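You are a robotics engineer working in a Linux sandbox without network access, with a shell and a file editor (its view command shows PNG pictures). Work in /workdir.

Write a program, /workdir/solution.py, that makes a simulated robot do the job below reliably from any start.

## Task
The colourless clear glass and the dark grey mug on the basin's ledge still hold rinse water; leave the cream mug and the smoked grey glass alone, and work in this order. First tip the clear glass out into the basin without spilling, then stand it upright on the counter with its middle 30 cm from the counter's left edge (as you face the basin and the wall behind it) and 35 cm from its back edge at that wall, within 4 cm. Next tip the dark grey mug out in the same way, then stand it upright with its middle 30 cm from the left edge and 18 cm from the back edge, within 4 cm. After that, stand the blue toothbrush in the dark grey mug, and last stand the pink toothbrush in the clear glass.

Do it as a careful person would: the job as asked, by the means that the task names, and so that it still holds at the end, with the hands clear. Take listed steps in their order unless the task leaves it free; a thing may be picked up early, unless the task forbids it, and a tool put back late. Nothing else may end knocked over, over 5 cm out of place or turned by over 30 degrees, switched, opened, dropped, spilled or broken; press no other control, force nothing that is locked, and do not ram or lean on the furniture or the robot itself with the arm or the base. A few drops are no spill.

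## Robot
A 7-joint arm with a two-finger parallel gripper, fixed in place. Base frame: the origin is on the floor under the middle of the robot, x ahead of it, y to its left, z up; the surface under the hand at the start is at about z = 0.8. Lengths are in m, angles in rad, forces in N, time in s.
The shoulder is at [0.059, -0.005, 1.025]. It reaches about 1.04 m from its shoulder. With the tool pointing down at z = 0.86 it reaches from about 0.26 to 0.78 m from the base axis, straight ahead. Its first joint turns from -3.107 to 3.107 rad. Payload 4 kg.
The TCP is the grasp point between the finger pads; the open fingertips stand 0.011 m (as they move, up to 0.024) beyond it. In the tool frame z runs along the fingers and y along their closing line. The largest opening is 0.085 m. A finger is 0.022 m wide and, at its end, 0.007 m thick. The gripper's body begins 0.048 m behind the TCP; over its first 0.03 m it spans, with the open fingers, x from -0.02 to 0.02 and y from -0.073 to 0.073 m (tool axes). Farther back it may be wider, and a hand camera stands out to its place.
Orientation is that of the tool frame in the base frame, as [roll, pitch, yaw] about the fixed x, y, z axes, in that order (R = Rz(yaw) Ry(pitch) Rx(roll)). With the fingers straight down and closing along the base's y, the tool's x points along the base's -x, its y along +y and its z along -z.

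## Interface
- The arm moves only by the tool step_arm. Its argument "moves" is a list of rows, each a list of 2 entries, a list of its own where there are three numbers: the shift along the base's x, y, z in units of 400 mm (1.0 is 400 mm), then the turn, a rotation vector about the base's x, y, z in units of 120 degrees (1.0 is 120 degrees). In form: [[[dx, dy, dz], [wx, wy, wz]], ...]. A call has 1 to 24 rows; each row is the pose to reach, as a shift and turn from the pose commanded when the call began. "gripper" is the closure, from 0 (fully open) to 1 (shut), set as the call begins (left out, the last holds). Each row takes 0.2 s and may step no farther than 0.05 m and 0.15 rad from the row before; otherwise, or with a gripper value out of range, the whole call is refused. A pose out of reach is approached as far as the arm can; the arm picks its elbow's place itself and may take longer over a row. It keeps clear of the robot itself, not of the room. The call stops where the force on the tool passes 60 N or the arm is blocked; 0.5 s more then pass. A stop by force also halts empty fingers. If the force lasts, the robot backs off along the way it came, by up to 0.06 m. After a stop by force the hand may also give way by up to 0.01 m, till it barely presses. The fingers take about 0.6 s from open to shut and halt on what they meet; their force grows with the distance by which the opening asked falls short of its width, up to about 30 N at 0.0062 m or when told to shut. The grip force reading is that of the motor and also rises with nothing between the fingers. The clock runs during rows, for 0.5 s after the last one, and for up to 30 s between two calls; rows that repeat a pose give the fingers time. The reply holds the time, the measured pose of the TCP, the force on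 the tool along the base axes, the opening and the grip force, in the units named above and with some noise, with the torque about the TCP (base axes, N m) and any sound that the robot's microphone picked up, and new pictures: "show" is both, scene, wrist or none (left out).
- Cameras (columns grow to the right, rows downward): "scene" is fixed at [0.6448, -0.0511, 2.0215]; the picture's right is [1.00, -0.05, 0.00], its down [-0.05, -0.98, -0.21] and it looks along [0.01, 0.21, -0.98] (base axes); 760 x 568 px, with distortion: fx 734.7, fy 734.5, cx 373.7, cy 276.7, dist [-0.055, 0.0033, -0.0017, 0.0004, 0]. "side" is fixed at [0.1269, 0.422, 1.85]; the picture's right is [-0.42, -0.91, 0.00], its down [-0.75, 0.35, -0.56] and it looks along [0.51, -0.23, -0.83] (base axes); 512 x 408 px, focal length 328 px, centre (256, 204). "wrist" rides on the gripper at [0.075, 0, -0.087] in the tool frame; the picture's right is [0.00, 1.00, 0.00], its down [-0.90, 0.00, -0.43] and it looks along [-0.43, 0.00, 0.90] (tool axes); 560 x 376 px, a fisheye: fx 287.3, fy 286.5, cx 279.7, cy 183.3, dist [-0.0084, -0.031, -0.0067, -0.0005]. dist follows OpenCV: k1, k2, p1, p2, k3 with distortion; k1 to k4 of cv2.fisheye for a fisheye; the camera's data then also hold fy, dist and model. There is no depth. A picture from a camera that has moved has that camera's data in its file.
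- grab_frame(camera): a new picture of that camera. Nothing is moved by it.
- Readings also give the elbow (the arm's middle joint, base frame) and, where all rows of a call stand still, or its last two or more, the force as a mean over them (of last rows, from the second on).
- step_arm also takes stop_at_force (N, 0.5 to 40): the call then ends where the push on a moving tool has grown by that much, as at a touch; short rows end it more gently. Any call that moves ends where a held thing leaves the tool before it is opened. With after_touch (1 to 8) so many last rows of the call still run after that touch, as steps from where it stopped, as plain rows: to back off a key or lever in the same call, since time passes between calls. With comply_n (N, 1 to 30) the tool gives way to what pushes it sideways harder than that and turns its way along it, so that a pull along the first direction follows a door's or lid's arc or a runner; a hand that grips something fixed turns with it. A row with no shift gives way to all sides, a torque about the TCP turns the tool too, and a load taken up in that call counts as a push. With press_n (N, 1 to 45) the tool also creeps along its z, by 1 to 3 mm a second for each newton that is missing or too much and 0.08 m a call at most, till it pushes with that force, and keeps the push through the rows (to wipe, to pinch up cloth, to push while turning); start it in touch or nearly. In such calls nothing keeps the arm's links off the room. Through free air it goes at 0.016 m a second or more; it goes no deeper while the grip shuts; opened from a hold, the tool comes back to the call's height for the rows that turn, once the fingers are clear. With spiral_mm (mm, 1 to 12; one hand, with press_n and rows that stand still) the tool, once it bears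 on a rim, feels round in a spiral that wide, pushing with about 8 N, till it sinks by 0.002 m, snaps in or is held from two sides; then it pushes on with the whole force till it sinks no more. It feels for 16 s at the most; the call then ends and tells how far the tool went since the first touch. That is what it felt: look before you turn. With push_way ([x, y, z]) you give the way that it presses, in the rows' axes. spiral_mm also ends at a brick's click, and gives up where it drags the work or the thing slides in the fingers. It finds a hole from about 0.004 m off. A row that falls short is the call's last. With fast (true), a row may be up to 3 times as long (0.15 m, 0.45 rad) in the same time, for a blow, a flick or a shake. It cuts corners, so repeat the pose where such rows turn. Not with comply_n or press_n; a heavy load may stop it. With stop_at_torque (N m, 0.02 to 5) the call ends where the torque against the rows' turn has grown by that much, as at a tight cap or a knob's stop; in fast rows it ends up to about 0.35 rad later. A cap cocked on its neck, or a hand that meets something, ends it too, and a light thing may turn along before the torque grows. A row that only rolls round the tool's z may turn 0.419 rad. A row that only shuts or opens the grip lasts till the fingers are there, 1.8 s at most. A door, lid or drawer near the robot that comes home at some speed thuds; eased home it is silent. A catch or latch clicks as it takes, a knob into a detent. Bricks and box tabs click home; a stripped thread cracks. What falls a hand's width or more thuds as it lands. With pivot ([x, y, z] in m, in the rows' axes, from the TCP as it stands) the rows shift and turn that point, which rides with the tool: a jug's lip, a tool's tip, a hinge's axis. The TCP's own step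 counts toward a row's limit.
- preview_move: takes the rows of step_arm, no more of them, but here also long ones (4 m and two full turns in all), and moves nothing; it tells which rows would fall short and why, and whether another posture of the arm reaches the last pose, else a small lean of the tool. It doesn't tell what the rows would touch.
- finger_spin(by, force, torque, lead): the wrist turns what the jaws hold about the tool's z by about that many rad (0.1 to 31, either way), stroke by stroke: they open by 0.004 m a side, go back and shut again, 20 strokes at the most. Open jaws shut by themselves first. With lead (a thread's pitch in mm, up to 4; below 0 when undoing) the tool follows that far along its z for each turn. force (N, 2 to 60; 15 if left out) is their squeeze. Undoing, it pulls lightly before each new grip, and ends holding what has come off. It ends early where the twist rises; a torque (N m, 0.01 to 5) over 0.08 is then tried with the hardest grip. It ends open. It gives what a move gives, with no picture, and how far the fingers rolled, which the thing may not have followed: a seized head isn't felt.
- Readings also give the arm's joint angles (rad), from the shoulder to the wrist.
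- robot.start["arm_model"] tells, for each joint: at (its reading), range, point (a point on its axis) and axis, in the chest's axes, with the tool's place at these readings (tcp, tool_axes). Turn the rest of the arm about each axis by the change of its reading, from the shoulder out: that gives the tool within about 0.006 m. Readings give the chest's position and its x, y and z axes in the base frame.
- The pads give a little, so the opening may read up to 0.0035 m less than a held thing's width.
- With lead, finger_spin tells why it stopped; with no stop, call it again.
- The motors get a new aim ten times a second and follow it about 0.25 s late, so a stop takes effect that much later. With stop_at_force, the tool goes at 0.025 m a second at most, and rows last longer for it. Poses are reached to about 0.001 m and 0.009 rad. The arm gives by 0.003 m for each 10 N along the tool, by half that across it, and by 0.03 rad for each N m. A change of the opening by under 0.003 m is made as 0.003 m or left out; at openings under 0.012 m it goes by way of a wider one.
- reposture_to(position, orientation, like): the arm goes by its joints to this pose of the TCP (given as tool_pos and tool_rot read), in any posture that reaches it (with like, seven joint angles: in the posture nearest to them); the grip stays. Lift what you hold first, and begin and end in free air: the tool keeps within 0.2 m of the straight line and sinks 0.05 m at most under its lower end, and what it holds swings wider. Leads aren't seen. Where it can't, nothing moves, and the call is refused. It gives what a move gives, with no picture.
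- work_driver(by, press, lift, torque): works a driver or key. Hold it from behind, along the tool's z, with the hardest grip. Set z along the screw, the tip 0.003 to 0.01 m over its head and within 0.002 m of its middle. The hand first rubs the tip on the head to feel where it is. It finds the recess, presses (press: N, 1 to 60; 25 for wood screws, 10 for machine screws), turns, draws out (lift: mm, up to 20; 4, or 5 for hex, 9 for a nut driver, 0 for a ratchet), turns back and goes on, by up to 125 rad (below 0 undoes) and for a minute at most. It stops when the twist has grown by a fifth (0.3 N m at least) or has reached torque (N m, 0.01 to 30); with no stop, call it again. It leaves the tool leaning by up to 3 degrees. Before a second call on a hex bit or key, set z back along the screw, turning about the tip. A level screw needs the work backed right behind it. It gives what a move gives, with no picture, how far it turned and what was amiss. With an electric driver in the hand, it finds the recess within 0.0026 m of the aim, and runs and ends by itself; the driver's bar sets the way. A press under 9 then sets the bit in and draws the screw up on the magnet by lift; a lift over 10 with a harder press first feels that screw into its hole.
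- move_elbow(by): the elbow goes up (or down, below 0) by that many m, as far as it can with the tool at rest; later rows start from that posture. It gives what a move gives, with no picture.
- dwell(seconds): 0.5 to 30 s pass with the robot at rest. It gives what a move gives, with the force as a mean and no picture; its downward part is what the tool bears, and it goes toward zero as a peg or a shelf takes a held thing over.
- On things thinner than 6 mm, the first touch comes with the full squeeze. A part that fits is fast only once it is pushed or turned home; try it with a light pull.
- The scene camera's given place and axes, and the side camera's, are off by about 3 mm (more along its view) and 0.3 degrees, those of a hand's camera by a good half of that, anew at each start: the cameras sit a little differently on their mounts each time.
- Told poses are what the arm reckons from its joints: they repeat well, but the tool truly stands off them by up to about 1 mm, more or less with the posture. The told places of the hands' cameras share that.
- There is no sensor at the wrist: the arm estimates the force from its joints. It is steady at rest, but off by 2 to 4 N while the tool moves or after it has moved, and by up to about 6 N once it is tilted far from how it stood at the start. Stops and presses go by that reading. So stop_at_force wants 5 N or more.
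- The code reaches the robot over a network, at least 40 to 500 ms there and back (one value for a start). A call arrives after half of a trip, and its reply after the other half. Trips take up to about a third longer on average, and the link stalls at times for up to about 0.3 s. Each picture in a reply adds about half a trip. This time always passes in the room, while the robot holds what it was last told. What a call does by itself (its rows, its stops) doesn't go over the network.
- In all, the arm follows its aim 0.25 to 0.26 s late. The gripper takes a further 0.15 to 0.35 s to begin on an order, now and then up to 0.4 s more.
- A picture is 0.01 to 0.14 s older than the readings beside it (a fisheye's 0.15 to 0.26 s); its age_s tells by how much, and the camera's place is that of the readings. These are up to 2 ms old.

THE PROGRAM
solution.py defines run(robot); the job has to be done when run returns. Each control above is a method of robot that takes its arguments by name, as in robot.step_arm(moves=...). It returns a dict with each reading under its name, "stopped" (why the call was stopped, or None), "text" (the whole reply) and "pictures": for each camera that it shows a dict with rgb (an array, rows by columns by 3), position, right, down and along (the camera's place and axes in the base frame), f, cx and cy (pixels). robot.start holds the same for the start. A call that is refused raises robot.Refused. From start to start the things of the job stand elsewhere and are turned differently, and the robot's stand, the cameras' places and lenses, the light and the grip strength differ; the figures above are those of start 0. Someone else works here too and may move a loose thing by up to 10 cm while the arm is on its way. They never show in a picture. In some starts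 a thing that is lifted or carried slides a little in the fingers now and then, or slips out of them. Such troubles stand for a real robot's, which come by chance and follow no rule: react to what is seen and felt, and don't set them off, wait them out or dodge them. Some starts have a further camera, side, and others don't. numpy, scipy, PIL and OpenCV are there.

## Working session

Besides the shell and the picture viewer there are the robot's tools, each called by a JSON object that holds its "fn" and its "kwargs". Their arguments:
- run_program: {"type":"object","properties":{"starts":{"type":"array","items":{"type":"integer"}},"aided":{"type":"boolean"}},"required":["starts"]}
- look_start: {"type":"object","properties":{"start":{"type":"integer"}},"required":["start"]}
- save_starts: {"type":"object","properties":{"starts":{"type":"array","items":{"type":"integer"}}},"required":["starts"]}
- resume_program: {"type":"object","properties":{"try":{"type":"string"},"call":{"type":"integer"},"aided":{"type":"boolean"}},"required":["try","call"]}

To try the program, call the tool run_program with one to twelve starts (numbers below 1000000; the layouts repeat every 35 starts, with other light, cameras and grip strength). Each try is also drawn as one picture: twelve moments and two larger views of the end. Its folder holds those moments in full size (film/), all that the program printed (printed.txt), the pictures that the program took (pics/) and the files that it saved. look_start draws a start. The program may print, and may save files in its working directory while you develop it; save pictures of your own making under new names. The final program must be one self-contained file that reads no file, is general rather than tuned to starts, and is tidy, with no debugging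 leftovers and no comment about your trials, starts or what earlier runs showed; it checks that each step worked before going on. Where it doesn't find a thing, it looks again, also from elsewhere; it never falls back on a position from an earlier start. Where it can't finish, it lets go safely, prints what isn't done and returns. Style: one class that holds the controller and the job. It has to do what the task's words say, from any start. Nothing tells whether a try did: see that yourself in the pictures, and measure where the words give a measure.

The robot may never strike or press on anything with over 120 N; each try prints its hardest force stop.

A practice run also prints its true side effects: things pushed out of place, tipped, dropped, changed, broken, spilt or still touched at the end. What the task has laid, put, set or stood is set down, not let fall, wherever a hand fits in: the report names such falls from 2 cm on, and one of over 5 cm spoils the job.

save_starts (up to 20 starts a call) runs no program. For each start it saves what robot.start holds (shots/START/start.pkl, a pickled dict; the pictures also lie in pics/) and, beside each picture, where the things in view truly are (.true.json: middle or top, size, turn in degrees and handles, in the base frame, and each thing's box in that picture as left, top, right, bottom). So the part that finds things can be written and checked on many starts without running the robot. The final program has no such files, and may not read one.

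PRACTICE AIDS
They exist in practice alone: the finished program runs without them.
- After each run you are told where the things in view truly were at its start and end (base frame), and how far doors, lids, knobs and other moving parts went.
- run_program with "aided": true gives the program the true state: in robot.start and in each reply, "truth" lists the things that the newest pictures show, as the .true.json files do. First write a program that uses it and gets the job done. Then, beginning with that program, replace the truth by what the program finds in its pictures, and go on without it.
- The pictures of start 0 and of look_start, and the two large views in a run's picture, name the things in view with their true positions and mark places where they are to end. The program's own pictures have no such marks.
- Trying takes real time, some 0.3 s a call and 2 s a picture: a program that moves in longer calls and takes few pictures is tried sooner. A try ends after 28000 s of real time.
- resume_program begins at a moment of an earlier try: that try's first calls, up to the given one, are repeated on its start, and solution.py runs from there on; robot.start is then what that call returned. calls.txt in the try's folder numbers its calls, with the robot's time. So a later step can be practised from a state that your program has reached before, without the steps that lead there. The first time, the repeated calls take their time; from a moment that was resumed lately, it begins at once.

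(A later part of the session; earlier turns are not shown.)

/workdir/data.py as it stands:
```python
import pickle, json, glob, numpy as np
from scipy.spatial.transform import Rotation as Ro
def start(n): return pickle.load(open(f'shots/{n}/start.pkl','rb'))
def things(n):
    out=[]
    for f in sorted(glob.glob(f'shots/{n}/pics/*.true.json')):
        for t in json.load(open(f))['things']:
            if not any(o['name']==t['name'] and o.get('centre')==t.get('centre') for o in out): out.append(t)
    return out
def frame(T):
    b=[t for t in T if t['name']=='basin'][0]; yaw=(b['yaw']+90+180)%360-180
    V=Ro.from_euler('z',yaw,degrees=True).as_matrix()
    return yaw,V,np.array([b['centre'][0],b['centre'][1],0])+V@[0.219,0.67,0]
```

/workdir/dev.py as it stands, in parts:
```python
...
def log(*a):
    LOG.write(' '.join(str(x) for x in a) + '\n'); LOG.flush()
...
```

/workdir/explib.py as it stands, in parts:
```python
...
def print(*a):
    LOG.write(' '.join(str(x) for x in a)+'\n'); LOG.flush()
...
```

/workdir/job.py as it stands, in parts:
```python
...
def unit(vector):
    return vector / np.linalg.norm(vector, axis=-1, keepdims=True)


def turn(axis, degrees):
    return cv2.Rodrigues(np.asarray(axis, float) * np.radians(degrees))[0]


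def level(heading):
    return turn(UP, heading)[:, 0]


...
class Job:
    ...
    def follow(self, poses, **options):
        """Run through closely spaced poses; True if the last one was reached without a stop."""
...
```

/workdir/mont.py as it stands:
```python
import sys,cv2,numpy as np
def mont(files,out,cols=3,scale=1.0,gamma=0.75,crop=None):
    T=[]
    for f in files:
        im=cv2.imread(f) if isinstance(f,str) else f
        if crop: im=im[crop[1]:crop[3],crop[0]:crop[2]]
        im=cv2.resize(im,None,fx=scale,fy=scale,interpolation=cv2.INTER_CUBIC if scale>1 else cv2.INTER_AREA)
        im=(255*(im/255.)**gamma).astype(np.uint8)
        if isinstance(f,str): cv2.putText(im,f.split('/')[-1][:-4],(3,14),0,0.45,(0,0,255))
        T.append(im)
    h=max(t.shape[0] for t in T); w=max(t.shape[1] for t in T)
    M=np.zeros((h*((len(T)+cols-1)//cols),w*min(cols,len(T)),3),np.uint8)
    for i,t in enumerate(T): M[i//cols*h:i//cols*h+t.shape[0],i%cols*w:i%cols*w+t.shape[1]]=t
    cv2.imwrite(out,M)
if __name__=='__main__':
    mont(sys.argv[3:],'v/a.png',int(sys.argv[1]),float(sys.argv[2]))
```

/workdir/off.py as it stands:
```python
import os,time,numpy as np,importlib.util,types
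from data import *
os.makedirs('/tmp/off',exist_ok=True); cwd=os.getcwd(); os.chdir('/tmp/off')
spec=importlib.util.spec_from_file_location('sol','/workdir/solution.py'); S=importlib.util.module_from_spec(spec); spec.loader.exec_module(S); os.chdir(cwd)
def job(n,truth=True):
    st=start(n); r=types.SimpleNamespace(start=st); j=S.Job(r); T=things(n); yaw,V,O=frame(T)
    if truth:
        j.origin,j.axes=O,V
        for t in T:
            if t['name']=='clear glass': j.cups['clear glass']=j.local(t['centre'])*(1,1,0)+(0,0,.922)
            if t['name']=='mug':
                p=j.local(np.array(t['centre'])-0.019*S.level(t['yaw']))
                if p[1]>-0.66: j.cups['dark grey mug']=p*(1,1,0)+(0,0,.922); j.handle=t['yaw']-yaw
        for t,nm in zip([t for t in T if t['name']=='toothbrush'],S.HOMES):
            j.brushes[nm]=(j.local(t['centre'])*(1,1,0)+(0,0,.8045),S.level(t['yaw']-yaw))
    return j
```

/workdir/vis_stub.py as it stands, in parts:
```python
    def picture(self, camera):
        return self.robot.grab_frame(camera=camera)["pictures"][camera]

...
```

```bash
cd /workdir && sed -n 212,345p job.py
```

```text
                          for point in self.handle_line(self.cups[MUG], self.handle)]
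        for name, (middle, direction) in self.brushes.items():
            if name not in (without, self.held):
                ends = middle - BRUSH_END * direction, middle + BRUSH_END * direction
                distances.append(segment_distance(points, *ends) - 0.009)
        return np.min(distances, axis=0)

    def clearance(self, poses, opening, without=None, counter=False, loaded=True):
        """The hand's least distance from the room over these poses."""
        balls = self.hand_balls(opening, loaded)
        points = np.array([position + balls[:, :3] @ rotation.T for position, rotation in poses])
        distance = self.room_distance(points, without)
        if counter:
            distance = np.minimum(distance, points[..., 2] - COUNTER)
        return (distance - balls[:, 3]).min()

    # ------------------------------------------------------------------ moving

    def command(self, control, **arguments):
        self.state = getattr(self.robot, control)(**arguments)
        return not self.state["stopped"]

    def opening(self):
        return float(np.clip(self.state["grip_width"], 0, OPEN))

    def grip(self, opening):
        self.command("step_arm", moves=[[[0, 0, 0], [0, 0, 0]]], gripper=1 - opening / OPEN)

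    def arrived(self, pose):
        position, rotation = self.pose()
        angle = Rotation.from_matrix(pose[1] @ rotation.T).magnitude()
        return np.linalg.norm(pose[0] - position) < 0.006 and angle < 0.06

    @staticmethod
    def line(start, end, stride, twist=0.09):
        """Evenly spaced poses from just after start to end."""
        shift = end[0] - start[0]
        spin = Rotation.from_matrix(end[1] @ start[1].T).as_rotvec()
        count = int(max(np.linalg.norm(shift) / stride, np.linalg.norm(spin) / twist)) + 1
        return [(start[0] + share * shift, cv2.Rodrigues(share * spin)[0] @ start[1])
                for share in np.arange(1, count + 1) / count]

    def follow(self, poses, **options):
        """Run through closely spaced poses; True if the last one was reached without a stop."""
        for first in range(0, len(poses), 24):
            chunk = poses[first:first + 24]
            position, rotation = self.pose()
            rows = [[(self.axes @ (p - position) / 0.4).tolist(),
                     (self.axes @ Rotation.from_matrix(r @ rotation.T).as_rotvec(degrees=True)
                      / 120).tolist()] for p, r in chunk]
            if not self.command("step_arm", moves=rows, **options) or not self.arrived(chunk[-1]):
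                return False
        return True

    def glide(self, *poses, stride=0.025, **options):
        """Move in straight lines through the poses."""
        corners = (self.pose(),) + poses
        return self.follow([pose for start, end in zip(corners, poses)
                            for pose in self.line(start, end, stride)], **options)

    def shift(self, *offsets, **options):
        """Move through these offsets from where the tool is, without turning it."""
        position, rotation = self.pose()
        return self.glide(*[(position + offset, rotation) for offset in offsets], **options)

    def swing(self, pose):
        """Go to a pose by the joints, in short hops along a way that is clear of the room."""
        now = np.array(self.state["joint angles"])
        share = np.linspace(0, 1, 25)[:, None]
        ends = self.clearance([self.pose(), pose], self.opening(), counter=True)
        for joints, arch in itertools.product(self.postures(pose)[:4], (0, 0.1, 0.2, 0.35, 0.5)):
            way = now + share * (joints - now) - arch * np.sin(np.pi * share) * (0, 1, 0, 0, 0, 0, 0)
            poses = [self.forward(step)[0] for step in way]
            if self.clearance(poses, self.opening(), counter=True) < min(0.025, ends - 0.008):
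                continue
            hops = max(int(np.abs(joints - now)[:6].max() / 0.7) + 1, 3 if arch else 1)
            poses[-1] = pose
            try:
                return all(self.hop(poses[index], way[index])
                           for index in np.linspace(0, 24, hops + 1)[1:].round().astype(int))
            except self.robot.Refused:
                now = np.array(self.state["joint angles"])
        return False

    def hop(self, pose, joints):
        return self.command(
            "reposture_to", position=(self.origin + self.axes @ pose[0]).tolist(),
            orientation=Rotation.from_matrix(self.axes @ pose[1]).as_euler("xyz").tolist(),
            like=joints.tolist())

    def touch_down(self, pose, beyond):
        """Lower what is held onto what it is to rest on, which is expected at this pose."""
        end = pose[0] - beyond * UP, pose[1]
        for force in (6, 9):
            self.glide(end, stride=0.003, stop_at_force=force)
            if self.pose()[0][2] < pose[0][2] + 0.004:
                break

    def rise(self):
        """Draw the hand back along its fingers and up, until it is above everything."""
        position, rotation = self.pose()
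        if position[2] < LEDGE + 0.08:
            back = -0.05 * rotation[:, 2]
            self.shift(back, back + max(LEDGE + 0.09 - position[2] - back[2], 0) * UP)

    # ------------------------------------------------------------------ seeing
#VISION#
    # ------------------------------------------------------------------ cups

    @staticmethod
    def cup_way(name, foot, heading, aside=0.0):
        """The poses by which the open hand comes to a cup, from far off to the grip."""
        cup, ahead = CUPS[name], level(heading)
        grip = foot + cup["grip"] * UP - 0.003 * ahead + aside * level(heading + 90)
        steps = FLAT_WAY if foot[2] > COUNTER + 0.05 else STEEP_WAY
        return [(grip - back * ahead + up * UP, attitude(heading, cup["pitch"])) for back, up in steps]

    def best_side(self, name, foot, asides=(0.0,)):
        """The room that the hand has at a cup from its best side, that heading, and a side step."""
        natural = self.bearing(foot)
        if name == MUG and foot[2] > COUNTER + 0.05:  # a handle is hard to see against the tap
            natural = np.copysign(45, DRAIN[1] - foot[1])

        def merit(heading, aside):
            way = self.cup_way(name, foot, heading, aside)[2:]
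            room = min(self.clearance(way, OPEN, without=name, loaded=False), self.spare_reach(way[-1]) + 0.008, 0.012)
            return room - 5e-5 * abs(heading - natural) - 0.3 * abs(aside)
        return max((merit(heading, aside), heading, aside)
                   for heading in range(-45, 46, 3) for aside in asides)

    def choose_spots(self):
        """Stand the cups a little off their goals only if the hand needs that to pass the glass."""
        known = self.cups
```

```bash
cd /workdir && grep -v REFUSED runs/008_start10/log.txt | tail -32 | cut -c1-260; tail -12 runs/008_start10/calls.txt | cut -c1-300
```

```text
39 stand_cup/shift/glide t76 [-0.443 -0.291  0.969] F [ 2 -1 -2] w85.1 q [-0.2  0.5  0.   2.4  0.1 -1.  -0. ] ez1.39 
40 settle_cup/picture pic wrist
   cup clear glass [-0.35  -0.301  0.8  ]
41 take_cup/grip t78 [-0.443 -0.29   0.968] F [ 2 -1 -2] w85.1 q [-0.2  0.5  0.   2.4  0.1 -1.  -0. ] ez1.39 
42 take_cup/swing t80 [-0.291 -0.416  0.972] F [0 0 0] w85.1 q [-0.1  0.7  0.2  1.8  0.1 -0.5 -0.2] ez1.35 
43 take_cup/swing t83 [-0.192 -0.524  1.045] F [-1 -3 -1] w85.1 q [-0.1  0.8  0.4  1.2 -0.   0.  -0.3] ez1.31 
44 take_cup/glide t84 [-0.165 -0.538  1.   ] F [ 0 -2 -2] w85.1 q [-0.1  0.9  0.4  1.2 -0.   0.  -0.3] ez1.27 
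45 take_cup/picture pic wrist
   cup dark grey mug [-0.0676 -0.5948  0.922 ]
46 take_cup/glide t86 [-0.127 -0.561  0.965] F [ 2 -2 -2] w85.1 q [-0.2  1.1  0.4  0.9 -0.   0.1 -0.3] ez1.22 
47 take_cup/picture pic wrist
   cup dark grey mug [-0.0676 -0.5948  0.922 ]
48 take_cup/glide t91 [-0.07  -0.592  0.945] F [-1 -1 -2] w85.1 q [-0.3  1.3  0.3  0.4  0.1  0.3 -0.4] ez1.13 
49 take_cup/grip t93 [-0.07  -0.592  0.945] F [ 0 -1 -2] w80.2 q [-0.3  1.3  0.3  0.4  0.1  0.3 -0.4] ez1.13 
50 tip_out/carry/glide t96 [-0.096 -0.573  0.949] F [ 1 -2 -6] w80.2 q [-0.2  1.2  0.3  0.7  0.1  0.2 -0.4] ez1.18 
Traceback (most recent call last):
  File "solution.py", line 724, in run
    try: job.work()
         ~~~~~~~~^^
  File "solution.py", line 634, in work
    self.tip_out()
    ~~~~~~~~~~~~^^
  File "solution.py", line 415, in tip_out
    self.carry((position + (-0.003, 0, 0.012) + 0.004 * away, rotation),
    ~~~~~~~~~~^^^^^^^^^^^^^^^^^^^^^^^^^^^^^^^^^^^^^^^^^^^^^^^^^^^^^^^^^^
  File "solution.py", line 406, in carry
    raise RuntimeError(f"the arm was stopped while it carried the {self.held}")
RuntimeError: the arm was stopped while it carried the dark grey mug

cpu 1.517521123
29 76.5 s step_arm
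30 76.7 s grab_frame
31 77.6 s step_arm
32 80.2 s reposture_to
33 82.6 s reposture_to
34 84.0 s step_arm
35 84.2 s grab_frame
36 85.7 s step_arm
37 85.9 s grab_frame
38 90.8 s step_arm
39 93.4 s step_arm
40 95.7 s step_arm
```

```bash
cd /workdir && cp solution.py /tmp/sol_backup.py && cat > solution.py <<'E'
import numpy as np
def run(robot):
    s=robot.start
    print(s['text'])
    rows=[[[-0.025*k/8/0.4,0.02*k/8/0.4,0.018*k/8/0.4],[0,0,0]] for k in range(1,9)]
    r=robot.step_arm(moves=rows); print(r['text'])
    r=robot.dwell(seconds=1); print(r['text'])
    r=robot.step_arm(moves=[[[0,0,0],[0,0,0]]]*3,show='both'); print(r['text'])
    r=robot.step_arm(moves=[[[0,0,0.01/0.4],[0,0,0]]]*3,show='both'); print(r['text'])
E
```

```text
(no output)
```

{"fn": "resume_program", "kwargs": {"try": "008_start10", "call": 39, "aided": true}}

```text
start 10: the program ran to its end; ended at 97 s after 4 calls; force stops 0; side effects: dark mug is still touched; picture: runs/009_start10/film.png
truly, at the start (base frame, m): clear glass middle [0.989, -0.247, 0.965], turned 116.0 degrees; basin middle [0.831, -0.45, 0.861], turned -90.0 degrees; left counter top top [0.78, -0.04, 0.8], turned -90.0 degrees; mug middle [0.997, -0.387, 0.966], turned -40.0 degrees; toothbrush middle [0.481, -0.187, 0.808], turned -166.0 degrees; toothbrush middle [0.424, 0.001, 0.808], turned 43.0 degrees
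truly, at the end (base frame, m): clear glass middle [0.7, -0.08, 0.843], turned 125.0 degrees; basin middle [0.831, -0.45, 0.861], turned -90.0 degrees; left counter top top [0.78, -0.04, 0.8], turned -90.0 degrees; mug middle [0.972, -0.367, 0.993], turned -40.0 degrees; toothbrush middle [0.481, -0.187, 0.808], turned -166.0 degrees; toothbrush middle [0.424, 0.001, 0.808], turned 43.0 degrees; tap lever middle [0.965, -0.433, 1.103], turned to -0.0 degrees (shut 0.0, open 24.0); tap heat collar middle [1.0, -0.455, 1.082], turned to -33.0 degrees (shut -45.0, open 45.0); mug middle [0.979, -0.524, 0.966], turned 164.0 degrees; pop-up plug middle [0.84, -0.45, 0.839], slid to -0.0 (shut 0.0, open 0.011); smoked glass middle [1.004, -0.625, 0.966], turned -90.0 degrees
truly, parts that move: tap lever turns from 0 (shut) to 24 (open) degrees: -0 at the start, -0 to -0 on the way, -0 at the end; pop-up plug slides from 0 (shut) to 11 (open) mm: -0 at the start, -0 to -0 on the way, -0 at the end; tap heat collar turns from -45 (shut) to 45 (open) degrees: -33 at the start, -33 to -33 on the way, -33 at the end
time_s: 90.1
tool_pos: [0.9794, -0.3732, 0.9448]
tool_rot: [3.134, -1.119, -0.522]
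wrist_force: [1.5, -2.2, -1.2]
mean force: [1.79, -2.11, -1.19]
ft_torque: [-0.22, -0.22, 0.15]
grip_width: 0.0802
grasp_force: 25.3
joint angles: [-0.279, 1.319, 0.3, 0.417, 0.073, 0.328, -0.401]
elbow: [0.451, -0.1178, 1.1281]
joints allow a turn about the tool's z of: [2.967, -3.84]
chest position: [-0.0001, 0.0001, 1.0248]
chest axes: [[1.0, 0.0, 0.0], [0.0, 1.0, 0.0], [0.0, 0.0, 1.0]]
time_s: 92.4
tool_pos: [0.9547, -0.353, 0.949]
tool_rot: [3.126, -1.105, -0.513]
wrist_force: [2.2, -1.7, -5.7]
ft_torque: [-0.13, -0.32, -0.04]
grip_width: 0.0802
grasp_force: 24.7
joint angles: [-0.216, 1.192, 0.339, 0.698, 0.082, 0.201, -0.435]
elbow: [0.441, -0.09, 1.1791]
joints allow a turn about the tool's z of: [3.316, -4.189]
chest position: [0.0, 0.0001, 1.0248]
chest axes: [[1.0, 0.0, -0.0001], [0.0, 1.0, 0.0], [0.0001, 0.0, 1.0]]
time_s: 94.1
tool_pos: [0.9547, -0.3531, 0.9627]
tool_rot: [3.136, -1.117, -0.522]
wrist_force: [2.5, -1.7, -3.1]
mean force: [2.06, -1.39, -3.78]
ft_torque: [-0.02, 0.05, -0.02]
grip_width: 0.0802
grasp_force: 24.6
joint angles: [-0.216, 1.175, 0.339, 0.705, 0.082, 0.197, -0.435]
elbow: [0.4391, -0.0891, 1.185]
chest position: [0.0, 0.0001, 1.0248]
chest axes: [[1.0, 0.0, -0.0001], [0.0, 1.0, 0.0], [0.0001, 0.0, 1.0]]
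time_s: 95.3
tool_pos: [0.9547, -0.3531, 0.9624]
tool_rot: [3.135, -1.117, -0.522]
wrist_force: [2.5, -1.6, -3.1]
mean force: [2.48, -1.61, -3.06]
ft_torque: [-0.03, 0.04, -0.03]
grip_width: 0.0802
grasp_force: 24.1
joint angles: [-0.216, 1.175, 0.339, 0.705, 0.082, 0.197, -0.435]
elbow: [0.4391, -0.0891, 1.185]
joints allow a turn about the tool's z of: [3.316, -4.189]
chest position: [0.0, 0.0001, 1.0248]
chest axes: [[1.0, 0.0, -0.0001], [0.0, 1.0, 0.0], [0.0001, 0.0, 1.0]]
time_s: 96.8
tool_pos: [0.955, -0.353, 0.9732]
tool_rot: [3.136, -1.117, -0.524]
wrist_force: [1.4, 0.3, -4.2]
mean force: [1.47, -0.5, -4.32]
ft_torque: [-0.34, -0.11, -0.21]
grip_width: 0.0802
grasp_force: 24.5
joint angles: [-0.22, 1.164, 0.33, 0.693, 0.084, 0.218, -0.426]
elbow: [0.4372, -0.0898, 1.1899]
joints allow a turn about the tool's z of: [3.316, -4.014]
chest position: [0.0, 0.0001, 1.0248]
chest axes: [[1.0, 0.0, -0.0001], [0.0, 1.0, 0.0], [0.0001, 0.0, 1.0]]
```

```bash
cd /workdir && cp /tmp/sol_backup.py solution.py
ls runs/008_start12/pics | grep png | tr '\n' ' '; ls shots/12/pics; python3 mont.py 2 1.0 shots/12/pics/000_scene.png shots/16/pics/000_scene.png shots/25/pics/000_scene.png shots/10/pics/000_scene.png
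```

```text
000_scene.png 000_side.png 000_wrist.png 005_wrist.png 011_wrist.png 013_wrist.png 034_wrist.png 041_wrist.png 044_wrist.png 068_wrist.png 073_wrist.png 075_wrist.png 081_wrist.png 092_wrist.png 094_wrist.png 105_wrist.png 107_wrist.png 111_wrist.png 113_wrist.png 119_wrist.png 128_wrist.png 130_wrist.png 138_wrist.png 140_wrist.png 145_wrist.png 000_scene.json
000_scene.png
000_scene.true.json
000_side.json
000_side.png
000_side.true.json
000_wrist.json
000_wrist.png
000_wrist.true.json
```

View /workdir/v/a.png

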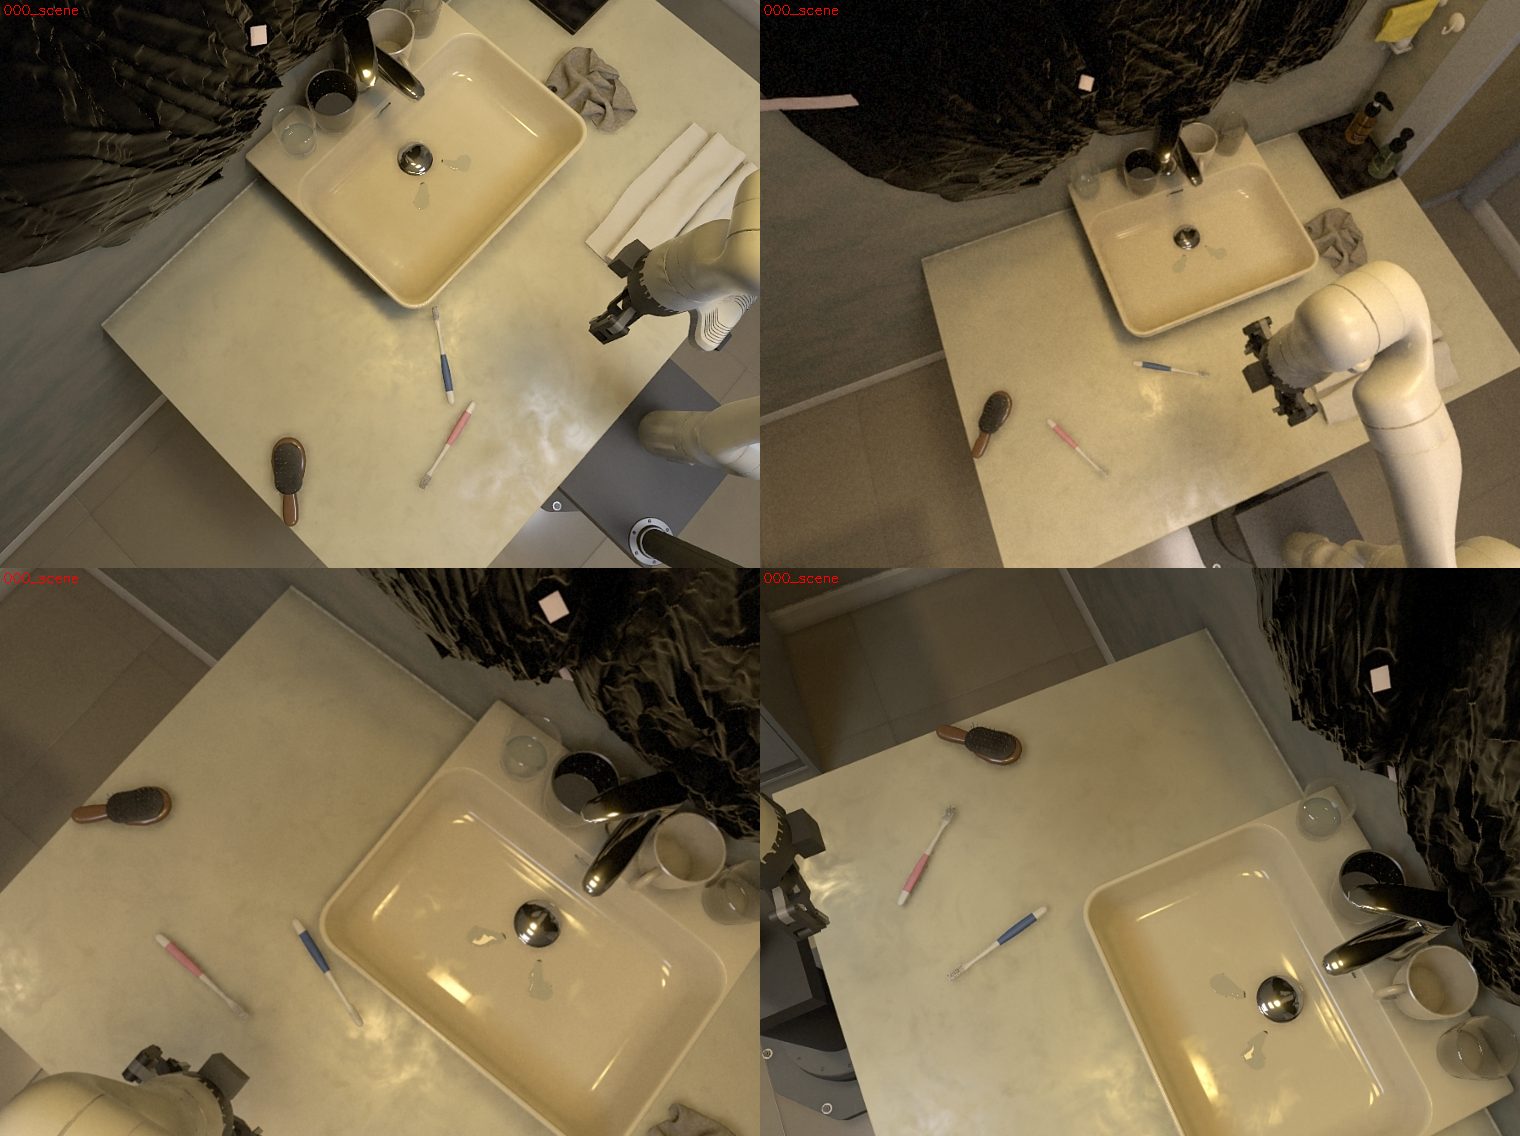

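```bash
cd /workdir && P=runs/008_start12/pics; python3 mont.py 3 1.0 $P/005_wrist.png $P/011_wrist.png $P/013_wrist.png $P/034_wrist.png $P/041_wrist.png $P/044_wrist.png $P/068_wrist.png $P/073_wrist.png $P/081_wrist.png $P/092_wrist.png $P/094_wrist.png $P/105_wrist.png
```

```text
(no output)
```

View /workdir/v/a.png

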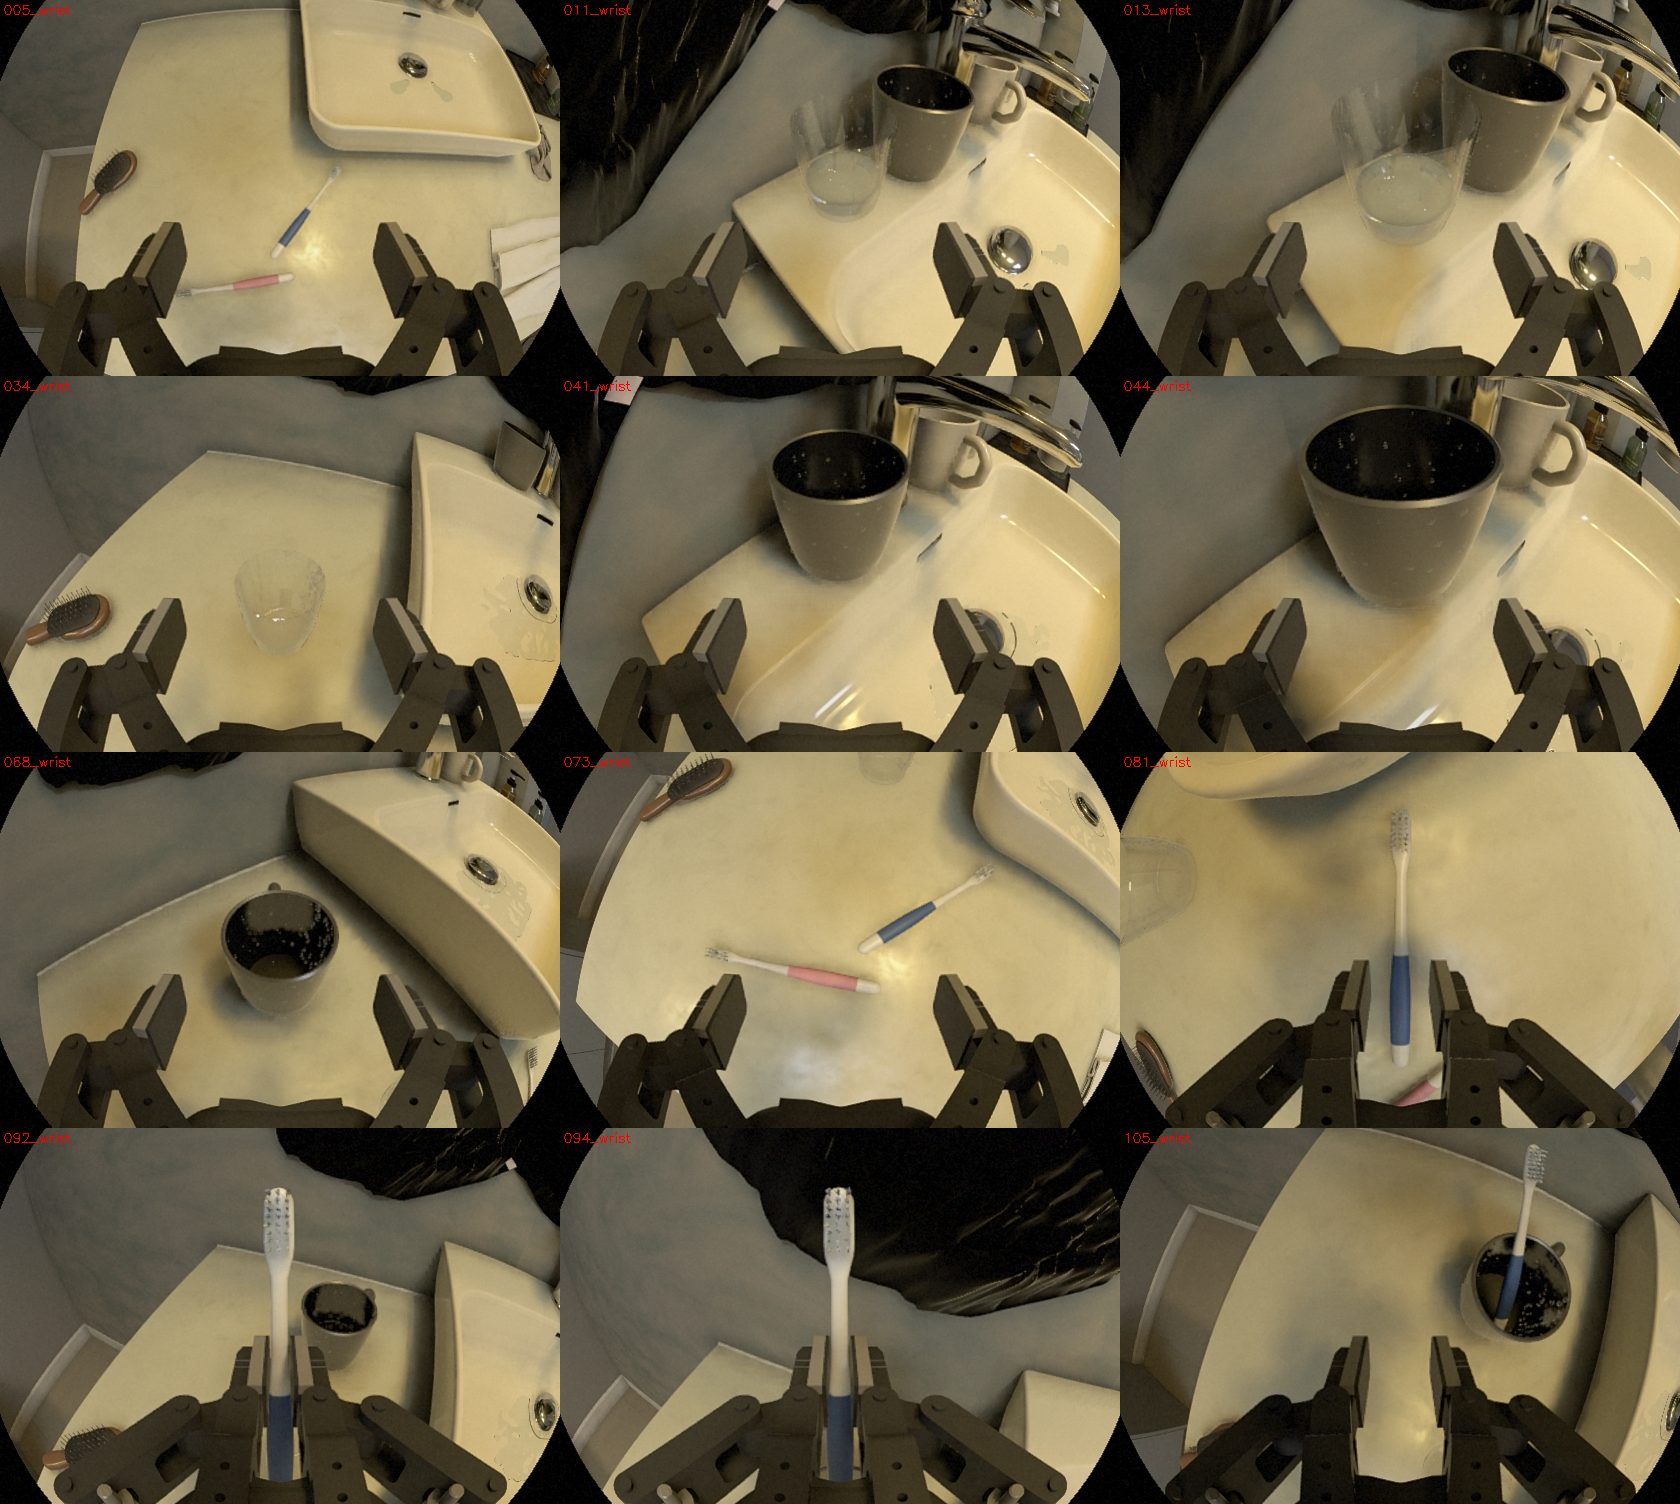

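```bash
cd /workdir && head -22 runs/008_start10/log.txt | cut -c1-220; python3 - <<'E'
from data import *
import numpy as np
np.set_printoptions(precision=3,suppress=True)
for n in range(35):
    T=things(n); yaw,V,O=frame(T); st=start(n)
    b=[t for t in T if t['name']=='basin'][0]
    p=(np.array(st['tool_pos'])-O)@V
    print(n, 'yaw %.0f'%yaw,'base',((0-O)@V)[:2],'tcp',p, b['foot_top_z'], np.round(st['joint angles'],1), list(st['pictures']), 'f %.0f'%st['pictures']['scene']['f'])
E
```

```text
1 locate_vanity/survey/swing t6 [-0.648 -0.351  1.153] F [1 0 1] w85.1 q [-0.4 -0.1  0.3  1.7 -0.4  1.3 -0.7] ez1.44 
2 ['locate_vanity', 'survey', 'swing'] reposture_to REFUSED it found no way there; nothing moved
3 locate_vanity/survey/swing t9 [-0.642 -0.345  1.178] F [ 0  0 -1] w85.1 q [-0.5 -0.2  0.2  1.8 -0.5  1.1 -0.1] ez1.44 
4 ['locate_vanity', 'survey', 'swing'] reposture_to REFUSED it found no way there; nothing moved
5 ['locate_vanity', 'survey', 'swing'] reposture_to REFUSED it found no way there; nothing moved
6 ['locate_vanity', 'survey', 'swing'] reposture_to REFUSED it found no way there; nothing moved
7 ['locate_vanity', 'survey', 'swing'] reposture_to REFUSED it found no way there; nothing moved
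8 ['locate_vanity', 'survey', 'swing'] reposture_to REFUSED it found no way there; nothing moved
9 locate_vanity/survey/swing t12 [-0.641 -0.344  1.195] F [ 1  0 -1] w85.1 q [-0.6 -0.3  0.1  1.9 -0.6  1.   0.3] ez1.43 
10 locate_vanity/survey/swing t14 [-0.632 -0.356  1.179] F [1 0 0] w85.1 q [-0.8 -0.3  0.   2.  -0.7  1.   0.8] ez1.43 
11 ['locate_vanity', 'survey', 'swing'] reposture_to REFUSED it found no way there; nothing moved
12 ['locate_vanity', 'survey', 'swing'] reposture_to REFUSED it found no way there; nothing moved
13 ['locate_vanity', 'survey', 'swing'] reposture_to REFUSED it found no way there; nothing moved
14 ['locate_vanity', 'survey', 'swing'] reposture_to REFUSED it found no way there; nothing moved
15 locate_vanity/survey/swing t17 [-0.62 -0.38  1.13] F [0 0 0] w85.1 q [-0.5 -0.2  0.3  2.1 -0.7  0.8  1.1] ez1.44 
16 locate_vanity/survey/picture pic wrist
   cup clear glass [-0.061 -0.467  0.922]
   cup dark grey mug [-0.0676 -0.5948  0.922 ]
17 take_cup/grip t19 [-0.62 -0.38  1.13] F [0 0 0] w85.1 q [-0.5 -0.2  0.3  2.1 -0.7  0.8  1.1] ez1.44 
18 take_cup/swing t21 [-0.428 -0.491  1.102] F [ 0 -1 -2] w85.1 q [-0.3  0.2  0.2  1.8 -0.4  0.3  0.6] ez1.43 
19 take_cup/swing t24 [-0.199 -0.43   1.061] F [ 1 -2 -1] w85.1 q [-0.3  0.7  0.   1.5  0.  -0.2 -0. ] ez1.35 
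20 take_cup/glide t25 [-0.17  -0.437  1.015] F [-1 -2 -2] w85.1 q [-0.3  0.8  0.   1.4  0.  -0.3 -0. ] ez1.31 
0 yaw 0 base [-1.   -0.62] tcp [-0.67  -0.8    1.222] [0.8, 0.922] [-0.1  0.   0.5  1.3 -0.   1.8 -2.5] ['scene', 'wrist', 'side'] f 735
1 yaw 0 base [-1.   -0.57] tcp [-0.641 -0.457  1.2  ] [0.8, 0.922] [ 2.2 -0.3  1.4  1.4  0.3  1.8  2.4] ['scene', 'wrist', 'side'] f 675
2 yaw 0 base [-1.   -0.67] tcp [-0.64  -0.561  1.199] [0.8, 0.922] [ 0.3  0.  -0.   1.3  0.   1.8  2.8] ['scene', 'wrist', 'side'] f 580
3 yaw 0 base [-1.   -0.62] tcp [-0.635 -0.711  1.199] [0.8, 0.922] [ 0.   0.   0.3  1.4 -0.   1.8 -2.8] ['scene', 'wrist', 'side'] f 638
4 yaw 0 base [-1.   -0.57] tcp [-0.776 -0.268  1.199] [0.8, 0.922] [ 1.1  0.1  0.   1.3 -0.   1.8  2.1] ['scene', 'wrist', 'side'] f 696
5 yaw 0 base [-1.   -0.57] tcp [-0.654 -0.268  1.2  ] [0.8, 0.922] [ 0.8  0.3  0.   1.  -0.   1.8  2.3] ['scene', 'wrist', 'side'] f 735
6 yaw 0 base [-1.   -0.57] tcp [-0.634 -0.657  1.2  ] [0.8, 0.922] [ 0.   0.   0.3  1.4 -0.   1.8 -2.8] ['scene', 'wrist', 'side'] f 580
7 yaw 0 base [-1.   -0.57] tcp [-0.769 -0.273  1.199] [0.8, 0.922] [ 1.1  0.1  0.   1.3 -0.   1.8  2.1] ['scene', 'wrist', 'side'] f 536
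8 yaw 0 base [-1.   -0.57] tcp [-0.628 -0.624  1.199] [0.8, 0.922] [ 0.1  0.   0.3  1.4 -0.   1.8 -3. ] ['scene', 'wrist', 'side'] f 735
9 yaw 0 base [-1.   -0.62] tcp [-0.623 -0.622  1.227] [0.8, 0.922] [ 1.9 -0.4  1.3  1.3  0.4  2.   2.7] ['scene', 'wrist', 'side'] f 619
10 yaw 0 base [-1.05 -0.22] tcp [-0.709 -0.378  1.199] [0.8, 0.922] [-0.1  0.   0.5  1.3 -0.   1.8 -2.6] ['scene', 'wrist', 'side'] f 735
11 yaw 0 base [-1.   -0.67] tcp [-0.631 -0.741  1.223] [0.8, 0.922] [ 0.2  0.   0.5  1.3 -0.   1.9 -2.9] ['scene', 'wrist', 'side'] f 608
12 yaw 0 base [-1.   -0.62] tcp [-0.626 -0.584  1.2  ] [0.8, 0.922] [ 1.9 -0.3  1.4  1.4  0.3  1.8  2.7] ['scene', 'wrist', 'side'] f 598
13 yaw 0 base [-1.   -0.57] tcp [-0.709 -0.332  1.248] [0.8, 0.922] [ 0.9  0.1  0.1  1.1 -0.   1.9  2.4] ['scene', 'wrist', 'side'] f 600
14 yaw 0 base [-1.   -0.67] tcp [-0.626 -0.71   1.2  ] [0.8, 0.922] [ 1.8 -0.5  1.2  1.4  0.5  1.9  2.7] ['scene', 'wrist', 'side'] f 735
15 yaw 0 base [-1.05 -0.32] tcp [-0.674 -0.337  1.199] [0.8, 0.922] [ 1.9 -0.5  1.2  1.4  0.5  1.9  2.6] ['scene', 'wrist', 'side'] f 643
16 yaw -90 base [-1.   -0.67] tcp [-0.643 -0.551  1.255] [0.8, 0.922] [-1.2  0.2  0.3  1.  -0.   2.  -1.7] ['scene', 'wrist', 'side'] f 484
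17 yaw 0 base [-1.   -0.57] tcp [-0.662 -0.258  1.199] [0.8, 0.922] [ 0.9  0.3  0.   1.  -0.   1.8  2.3] ['scene', 'wrist', 'side'] f 655
18 yaw 0 base [-1.   -0.57] tcp [-0.67  -0.752  1.225] [0.8, 0.922] [-0.1  0.   0.5  1.2 -0.   1.9 -2.5] ['scene', 'wrist', 'side'] f 613
19 yaw 0 base [-1.   -0.57] tcp [-0.625 -0.538  1.2  ] [0.8, 0.922] [ 1.8 -0.3  1.4  1.4  0.3  1.8  2.7] ['scene', 'wrist', 'side'] f 735
20 yaw 0 base [-1.   -0.57] tcp [-0.642 -0.456  1.199] [0.8, 0.922] [ 0.4  0.  -0.   1.3  0.   1.8  2.8] ['scene', 'wrist', 'side'] f 735
21 yaw 0 base [-1.   -0.62] tcp [-0.683 -0.824  1.257] [0.8, 0.922] [-0.5  0.1  0.2  1.1 -0.   2.  -2.4] ['scene', 'wrist', 'side'] f 627
22 yaw 0 base [-1.   -0.62] tcp [-0.626 -0.665  1.199] [0.8, 0.922] [ 1.8 -0.5  1.2  1.4  0.5  1.9  2.7] ['scene', 'wrist', 'side'] f 581
23 yaw 0 base [-1.   -0.62] tcp [-0.64  -0.731  1.2  ] [0.8, 0.922] [-0.1  0.   0.3  1.3 -0.   1.8 -2.8] ['scene', 'wrist', 'side'] f 587
24 yaw 0 base [-1.   -0.57] tcp [-0.642 -0.686  1.25 ] [0.8, 0.922] [ 0.3  0.1  0.8  1.2 -0.   1.9 -2.7] ['scene', 'wrist', 'side'] f 680
25 yaw 0 base [-1.   -0.57] tcp [-0.629 -0.508  1.199] [0.8, 0.922] [0.2 0.  0.  1.3 0.  1.8 3. ] ['scene', 'wrist', 'side'] f 735
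26 yaw 0 base [-1.   -0.57] tcp [-0.623 -0.575  1.2  ] [0.8, 0.922] [-2.1 -0.4 -1.3  1.3 -0.5  1.9 -2.5] ['scene', 'wrist', 'side'] f 664
27 yaw 0 base [-1.   -0.57] tcp [-0.695 -0.349  1.251] [0.8, 0.922] [ 0.7  0.1 -0.   1.1  0.   2.   2.4] ['scene', 'wrist', 'side'] f 648
28 yaw 0 base [-1.   -0.67] tcp [-0.624 -0.657  1.2  ] [0.8, 0.922] [ 2.1 -0.6  1.1  1.4  0.5  2.   2.4] ['scene', 'wrist', 'side'] f 735
29 yaw 0 base [-1.   -0.57] tcp [-0.655 -0.42   1.255] [0.8, 0.922] [ 0.4  0.1 -0.1  1.1  0.   2.   2.7] ['scene', 'wrist', 'side'] f 599
30 yaw 0 base [-1.   -0.57] tcp [-0.626 -0.837  1.199] [0.8, 0.922] [-0.6  0.3  0.1  1.1 -0.   1.8 -2.4] ['scene', 'wrist', 'side'] f 614
31 yaw 0 base [-1.05 -0.32] tcp [-0.673 -0.327  1.24 ] [0.8, 0.922] [ 2.  -0.4  1.3  1.2  0.4  2.   2.6] ['scene', 'wrist', 'side'] f 698
32 yaw 0 base [-1.   -0.57] tcp [-0.643 -0.688  1.199] [0.8, 0.922] [ 0.1  0.   0.4  1.4 -0.   1.8 -2.7] ['scene', 'wrist', 'side'] f 698
33 yaw 0 base [-1.   -0.57] tcp [-0.682 -0.771  1.199] [0.8, 0.922] [-0.2  0.   0.5  1.3 -0.   1.8 -2.4] ['scene', 'wrist', 'side'] f 735
34 yaw 0 base [-1.   -0.62] tcp [-0.644 -0.741  1.2  ] [0.8, 0.922] [ 0.   0.   0.4  1.4 -0.   1.8 -2.7] ['scene', 'wrist', 'side'] f 618
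```

```bash
cd /workdir && cat > w1.py <<'E'
# scratch: generic edge score + vanity
from off import *
import cv2
from scipy.optimize import minimize
UP=S.UP; level=S.level; turn=S.turn; unit=S.unit
np.set_printoptions(precision=4,suppress=True,linewidth=200)
def project(picture, points):
    axes = np.array([picture[name] for name in ("right", "down", "along")])
    x, y, z = np.moveaxis((points - picture["position"]) @ axes.T, -1, 0)
    k = picture.get("dist", np.zeros(5))
    radius = np.hypot(x, y) + 1e-9
    if picture.get("model") == "fisheye":
        angle = np.minimum(np.arctan2(radius, z), 1.4)
        scale = angle * np.polyval([*k[::-1], 1], angle ** 2) / radius
        u, v = x * scale, y * scale
    else:
        u, v = x / np.maximum(z, radius / 1.5), y / np.maximum(z, radius / 1.5)
        square = u * u + v * v
        scale = np.polyval([k[4], k[1], k[0], 1], square) + 2 * (k[2] * v + k[3] * u)
        u, v = u * scale + k[3] * square, v * scale + k[2] * square
    return np.stack([picture["cx"] + picture["f"] * u, picture["cy"] + picture.get("fy", picture["f"]) * v], axis=-1)
def sample(image, pixels):
    rows = pixels.reshape(len(pixels), -1, 2).astype(np.float32)
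    values = cv2.remap(image, rows, None, cv2.INTER_LINEAR, borderValue=(np.nan,) * 4)
    return values.reshape(pixels.shape[:-1] + image.shape[2:])
def slopes(logs, sig=1.0, wide=3, g0=0.003, hp=0):
    smooth = cv2.GaussianBlur(logs, (0, 0), sig)
    if hp: smooth = smooth - cv2.GaussianBlur(logs, (0, 0), hp)
    g = [cv2.Sobel(smooth, cv2.CV_32F, *order, scale=1/8) for order in ((1, 0), (0, 1))]
    strength = np.sqrt((g[0] ** 2 + g[1] ** 2).sum(axis=2))
    scale = cv2.GaussianBlur(strength, (0, 0), wide)[..., None] + g0
    return [x / scale for x in g]
def prep(p, **k):
    p=dict(p); p['logs']=np.log(p['rgb'].astype(np.float32)+12); p['slopes']=slopes(p['logs'],**k); return p
def edge_scores(picture, curves):
    px = project(picture, curves)
    mid = (px[..., 1:, :] + px[..., :-1, :]) / 2
    t = unit(np.diff(px, axis=-2))
    gx, gy = (sample(s, mid) for s in picture['slopes'])
    across = (gx * t[..., 1:] - gy * t[..., :1]).mean(axis=-2)
    return np.linalg.norm(across, axis=-1)
EDGES = [((0.002, 0.004, .8), (-0.84, 0.004, .8)), ((-0.84, 0.004, .8), (-0.84, -0.8, .8)), ((0.002, 0.004, .8), (0.002, -0.4, .8)),
  ((0, -0.418, .922), (-0.392, -0.418, .922)), ((-0.437, -0.463, .922), (-0.437, -0.877, .922)), ((0, -0.922, .922), (-0.392, -0.922, .922))]
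def pieces(first,last,length=0.08,count=9):
    n=int(round(np.linalg.norm(np.subtract(last,first))/length)); c=np.linspace(first,last,n+1)
    return np.linspace(c[:-1],c[1:],count,axis=1)
def ring(centre,r,a0,a1,n,count=9):
    a=np.radians(np.linspace(a0,a1,n+1)); a=np.linspace(a[:-1],a[1:],count,axis=1)[...,None]
    return centre+r*(np.cos(a)*(1,0,0)+np.sin(a)*(0,1,0))
OUT=np.vstack([pieces(*e) for e in EDGES]+[ring(S.DRAIN,S.DRAIN_RADIUS,0,360,6),ring((-0.392,-0.463,.922),.045,90,180,1),ring((-0.392,-0.877,.922),.045,180,270,1)])
def rough(p):
    step=0.005; grid=np.arange(-1.5,1.5,step)
    def plan(heading,z):
        return sample(p['logs'],project(p,grid[:,None,None]*level(heading)+grid[None,:,None]*level(heading+90)+z*UP))
    gx,gy=(np.nan_to_num(x).sum(2) for x in slopes(plan(0,.8)))
    main=np.degrees(np.angle(((gx+1j*gy)**4).sum()))/4   # picture x is plan y
    return main
if __name__=='__main__':
  for n in range(40):
    st=start(n); yaw,V,O=frame(things(n)); p=prep(st['pictures']['scene'])
    s=edge_scores(p,OUT@V.T+O)
    f=lambda v:-np.nan_to_num(edge_scores(p,OUT@turn(UP,yaw+v[2]*100).T+O+(v[0],v[1],0)),nan=0.3).mean()
    r=minimize(f,[0,0,0],method='Nelder-Mead',options=dict(initial_simplex=np.vstack([np.zeros(3),np.eye(3)*0.005]),xatol=1e-4,fatol=1e-3))
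    c=np.array([-0.3,-0.5,0]); e=turn(UP,yaw+r.x[2]*100)@c+(r.x[0],r.x[1],0)-V@c
    print(n,'seen %.2f true %.2f opt %.2f'%(np.isfinite(s).mean(),np.nan_to_num(s,nan=.3).mean(),-r.fun),(e[:2]*1000).round(1),'%.2f'%(r.x[2]*100),'main %.1f'%rough(p))
E
python3 w1.py
```

```text
0 seen 0.86 true 0.91 opt 1.51 [ 6.1 -0.3] 0.01 main 3.0
1 seen 1.00 true 1.19 opt 1.50 [ 4.8 -0.9] 0.46 main 1.6
2 seen 0.94 true 1.20 opt 1.39 [-2.9  1. ] -0.21 main 1.5
3 seen 0.82 true 0.79 opt 0.98 [-1.7  6.8] -0.23 main 2.4
4 seen 0.86 true 1.03 opt 1.56 [0.6 3.2] -0.32 main 2.1
5 seen 0.84 true 0.33 opt 0.82 [-7.2  9.1] 0.24 main 1.2
6 seen 0.88 true 0.95 opt 1.45 [ 3.6 -0.6] 0.13 main 1.0
7 seen 0.96 true 1.27 opt 1.45 [1.2 2.5] -0.06 main 2.7
8 seen 0.78 true 0.45 opt 0.80 [-1.1  5.2] 0.64 main 1.8
9 seen 0.94 true 0.97 opt 1.37 [ 3.6 -1.2] 0.16 main 0.5
10 seen 0.80 true 0.66 opt 1.09 [-2.1  6.2] -0.08 main 2.1
11 seen 1.00 true 1.27 opt 1.46 [ 4.5 -0.8] 0.11 main 0.8
12 seen 0.86 true 0.96 opt 1.48 [-5.5 -0.9] -0.44 main 2.7
13 seen 0.86 true 0.60 opt 1.27 [11.3 -4.2] -0.15 main 1.1
14 seen 0.76 true 0.41 opt 0.94 [-16.9  18.7] 0.41 main 1.2
15 seen 0.84 true 0.84 opt 1.36 [-4.9 -2.1] 0.11 main 2.1
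16 seen 0.92 true 0.79 opt 1.26 [ 6.8 -3.7] -0.90 main -1.6
17 seen 0.90 true 1.13 opt 1.29 [ 1.4 -3.4] 0.07 main 1.6
18 seen 1.00 true 0.92 opt 1.39 [ 5.6 -8.8] 0.30 main 1.3
19 seen 0.71 true 0.77 opt 1.05 [2.  1.6] -0.19 main 2.8
20 seen 0.78 true 0.81 opt 1.20 [-1.5  5.9] -0.05 main 1.5
21 seen 0.88 true 0.40 opt 1.42 [6.1 6.4] -0.40 main 2.2
22 seen 0.86 true 0.91 opt 1.48 [-2.7  3.2] -0.11 main 1.8
23 seen 0.88 true 0.71 opt 1.46 [-5.5  4.9] -0.39 main 1.7
24 seen 0.84 true 0.85 opt 1.29 [-0.3  3.4] 0.10 main 0.7
25 seen 0.71 true 0.79 opt 1.05 [ 4.8 -1.2] 0.03 main 2.4
26 seen 0.78 true 0.51 opt 1.12 [ 4.2 -6. ] 0.22 main 1.0
27 seen 0.82 true 0.65 opt 1.38 [3.  3.6] -0.08 main 1.1
28 seen 0.67 true 0.58 opt 0.96 [-4.6  2.4] -0.02 main 1.8
29 seen 0.84 true 0.78 opt 1.16 [-4.5  1.8] -0.23 main 1.6
30 seen 0.92 true 0.80 opt 1.48 [-1.4  6.4] -0.32 main 2.0
31 seen 0.88 true 0.60 opt 1.31 [-5.7 -4.9] -0.12 main 2.8
32 seen 0.84 true 1.19 opt 1.47 [ 1.4 -2.7] -0.04 main 3.5
33 seen 0.84 true 0.40 opt 1.17 [ 6.7 -4. ] 0.21 main 1.1
34 seen 0.82 true 0.92 opt 1.26 [ 3.6 -2.1] 0.07 main 1.8
35 seen 0.90 true 0.91 opt 1.29 [-2.5  5.9] 0.11 main 0.8
36 seen 0.82 true 0.75 opt 1.15 [2.5 2.9] 0.02 main 2.2
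37 seen 0.84 true 1.04 opt 1.07 [0.6 0.6] -0.01 main 3.1
38 seen 1.00 true 0.92 opt 1.56 [-3.5 -6.1] 0.00 main -0.1
39 seen 0.92 true 0.77 opt 1.06 [-2.   2.4] -0.37 main 1.7
```

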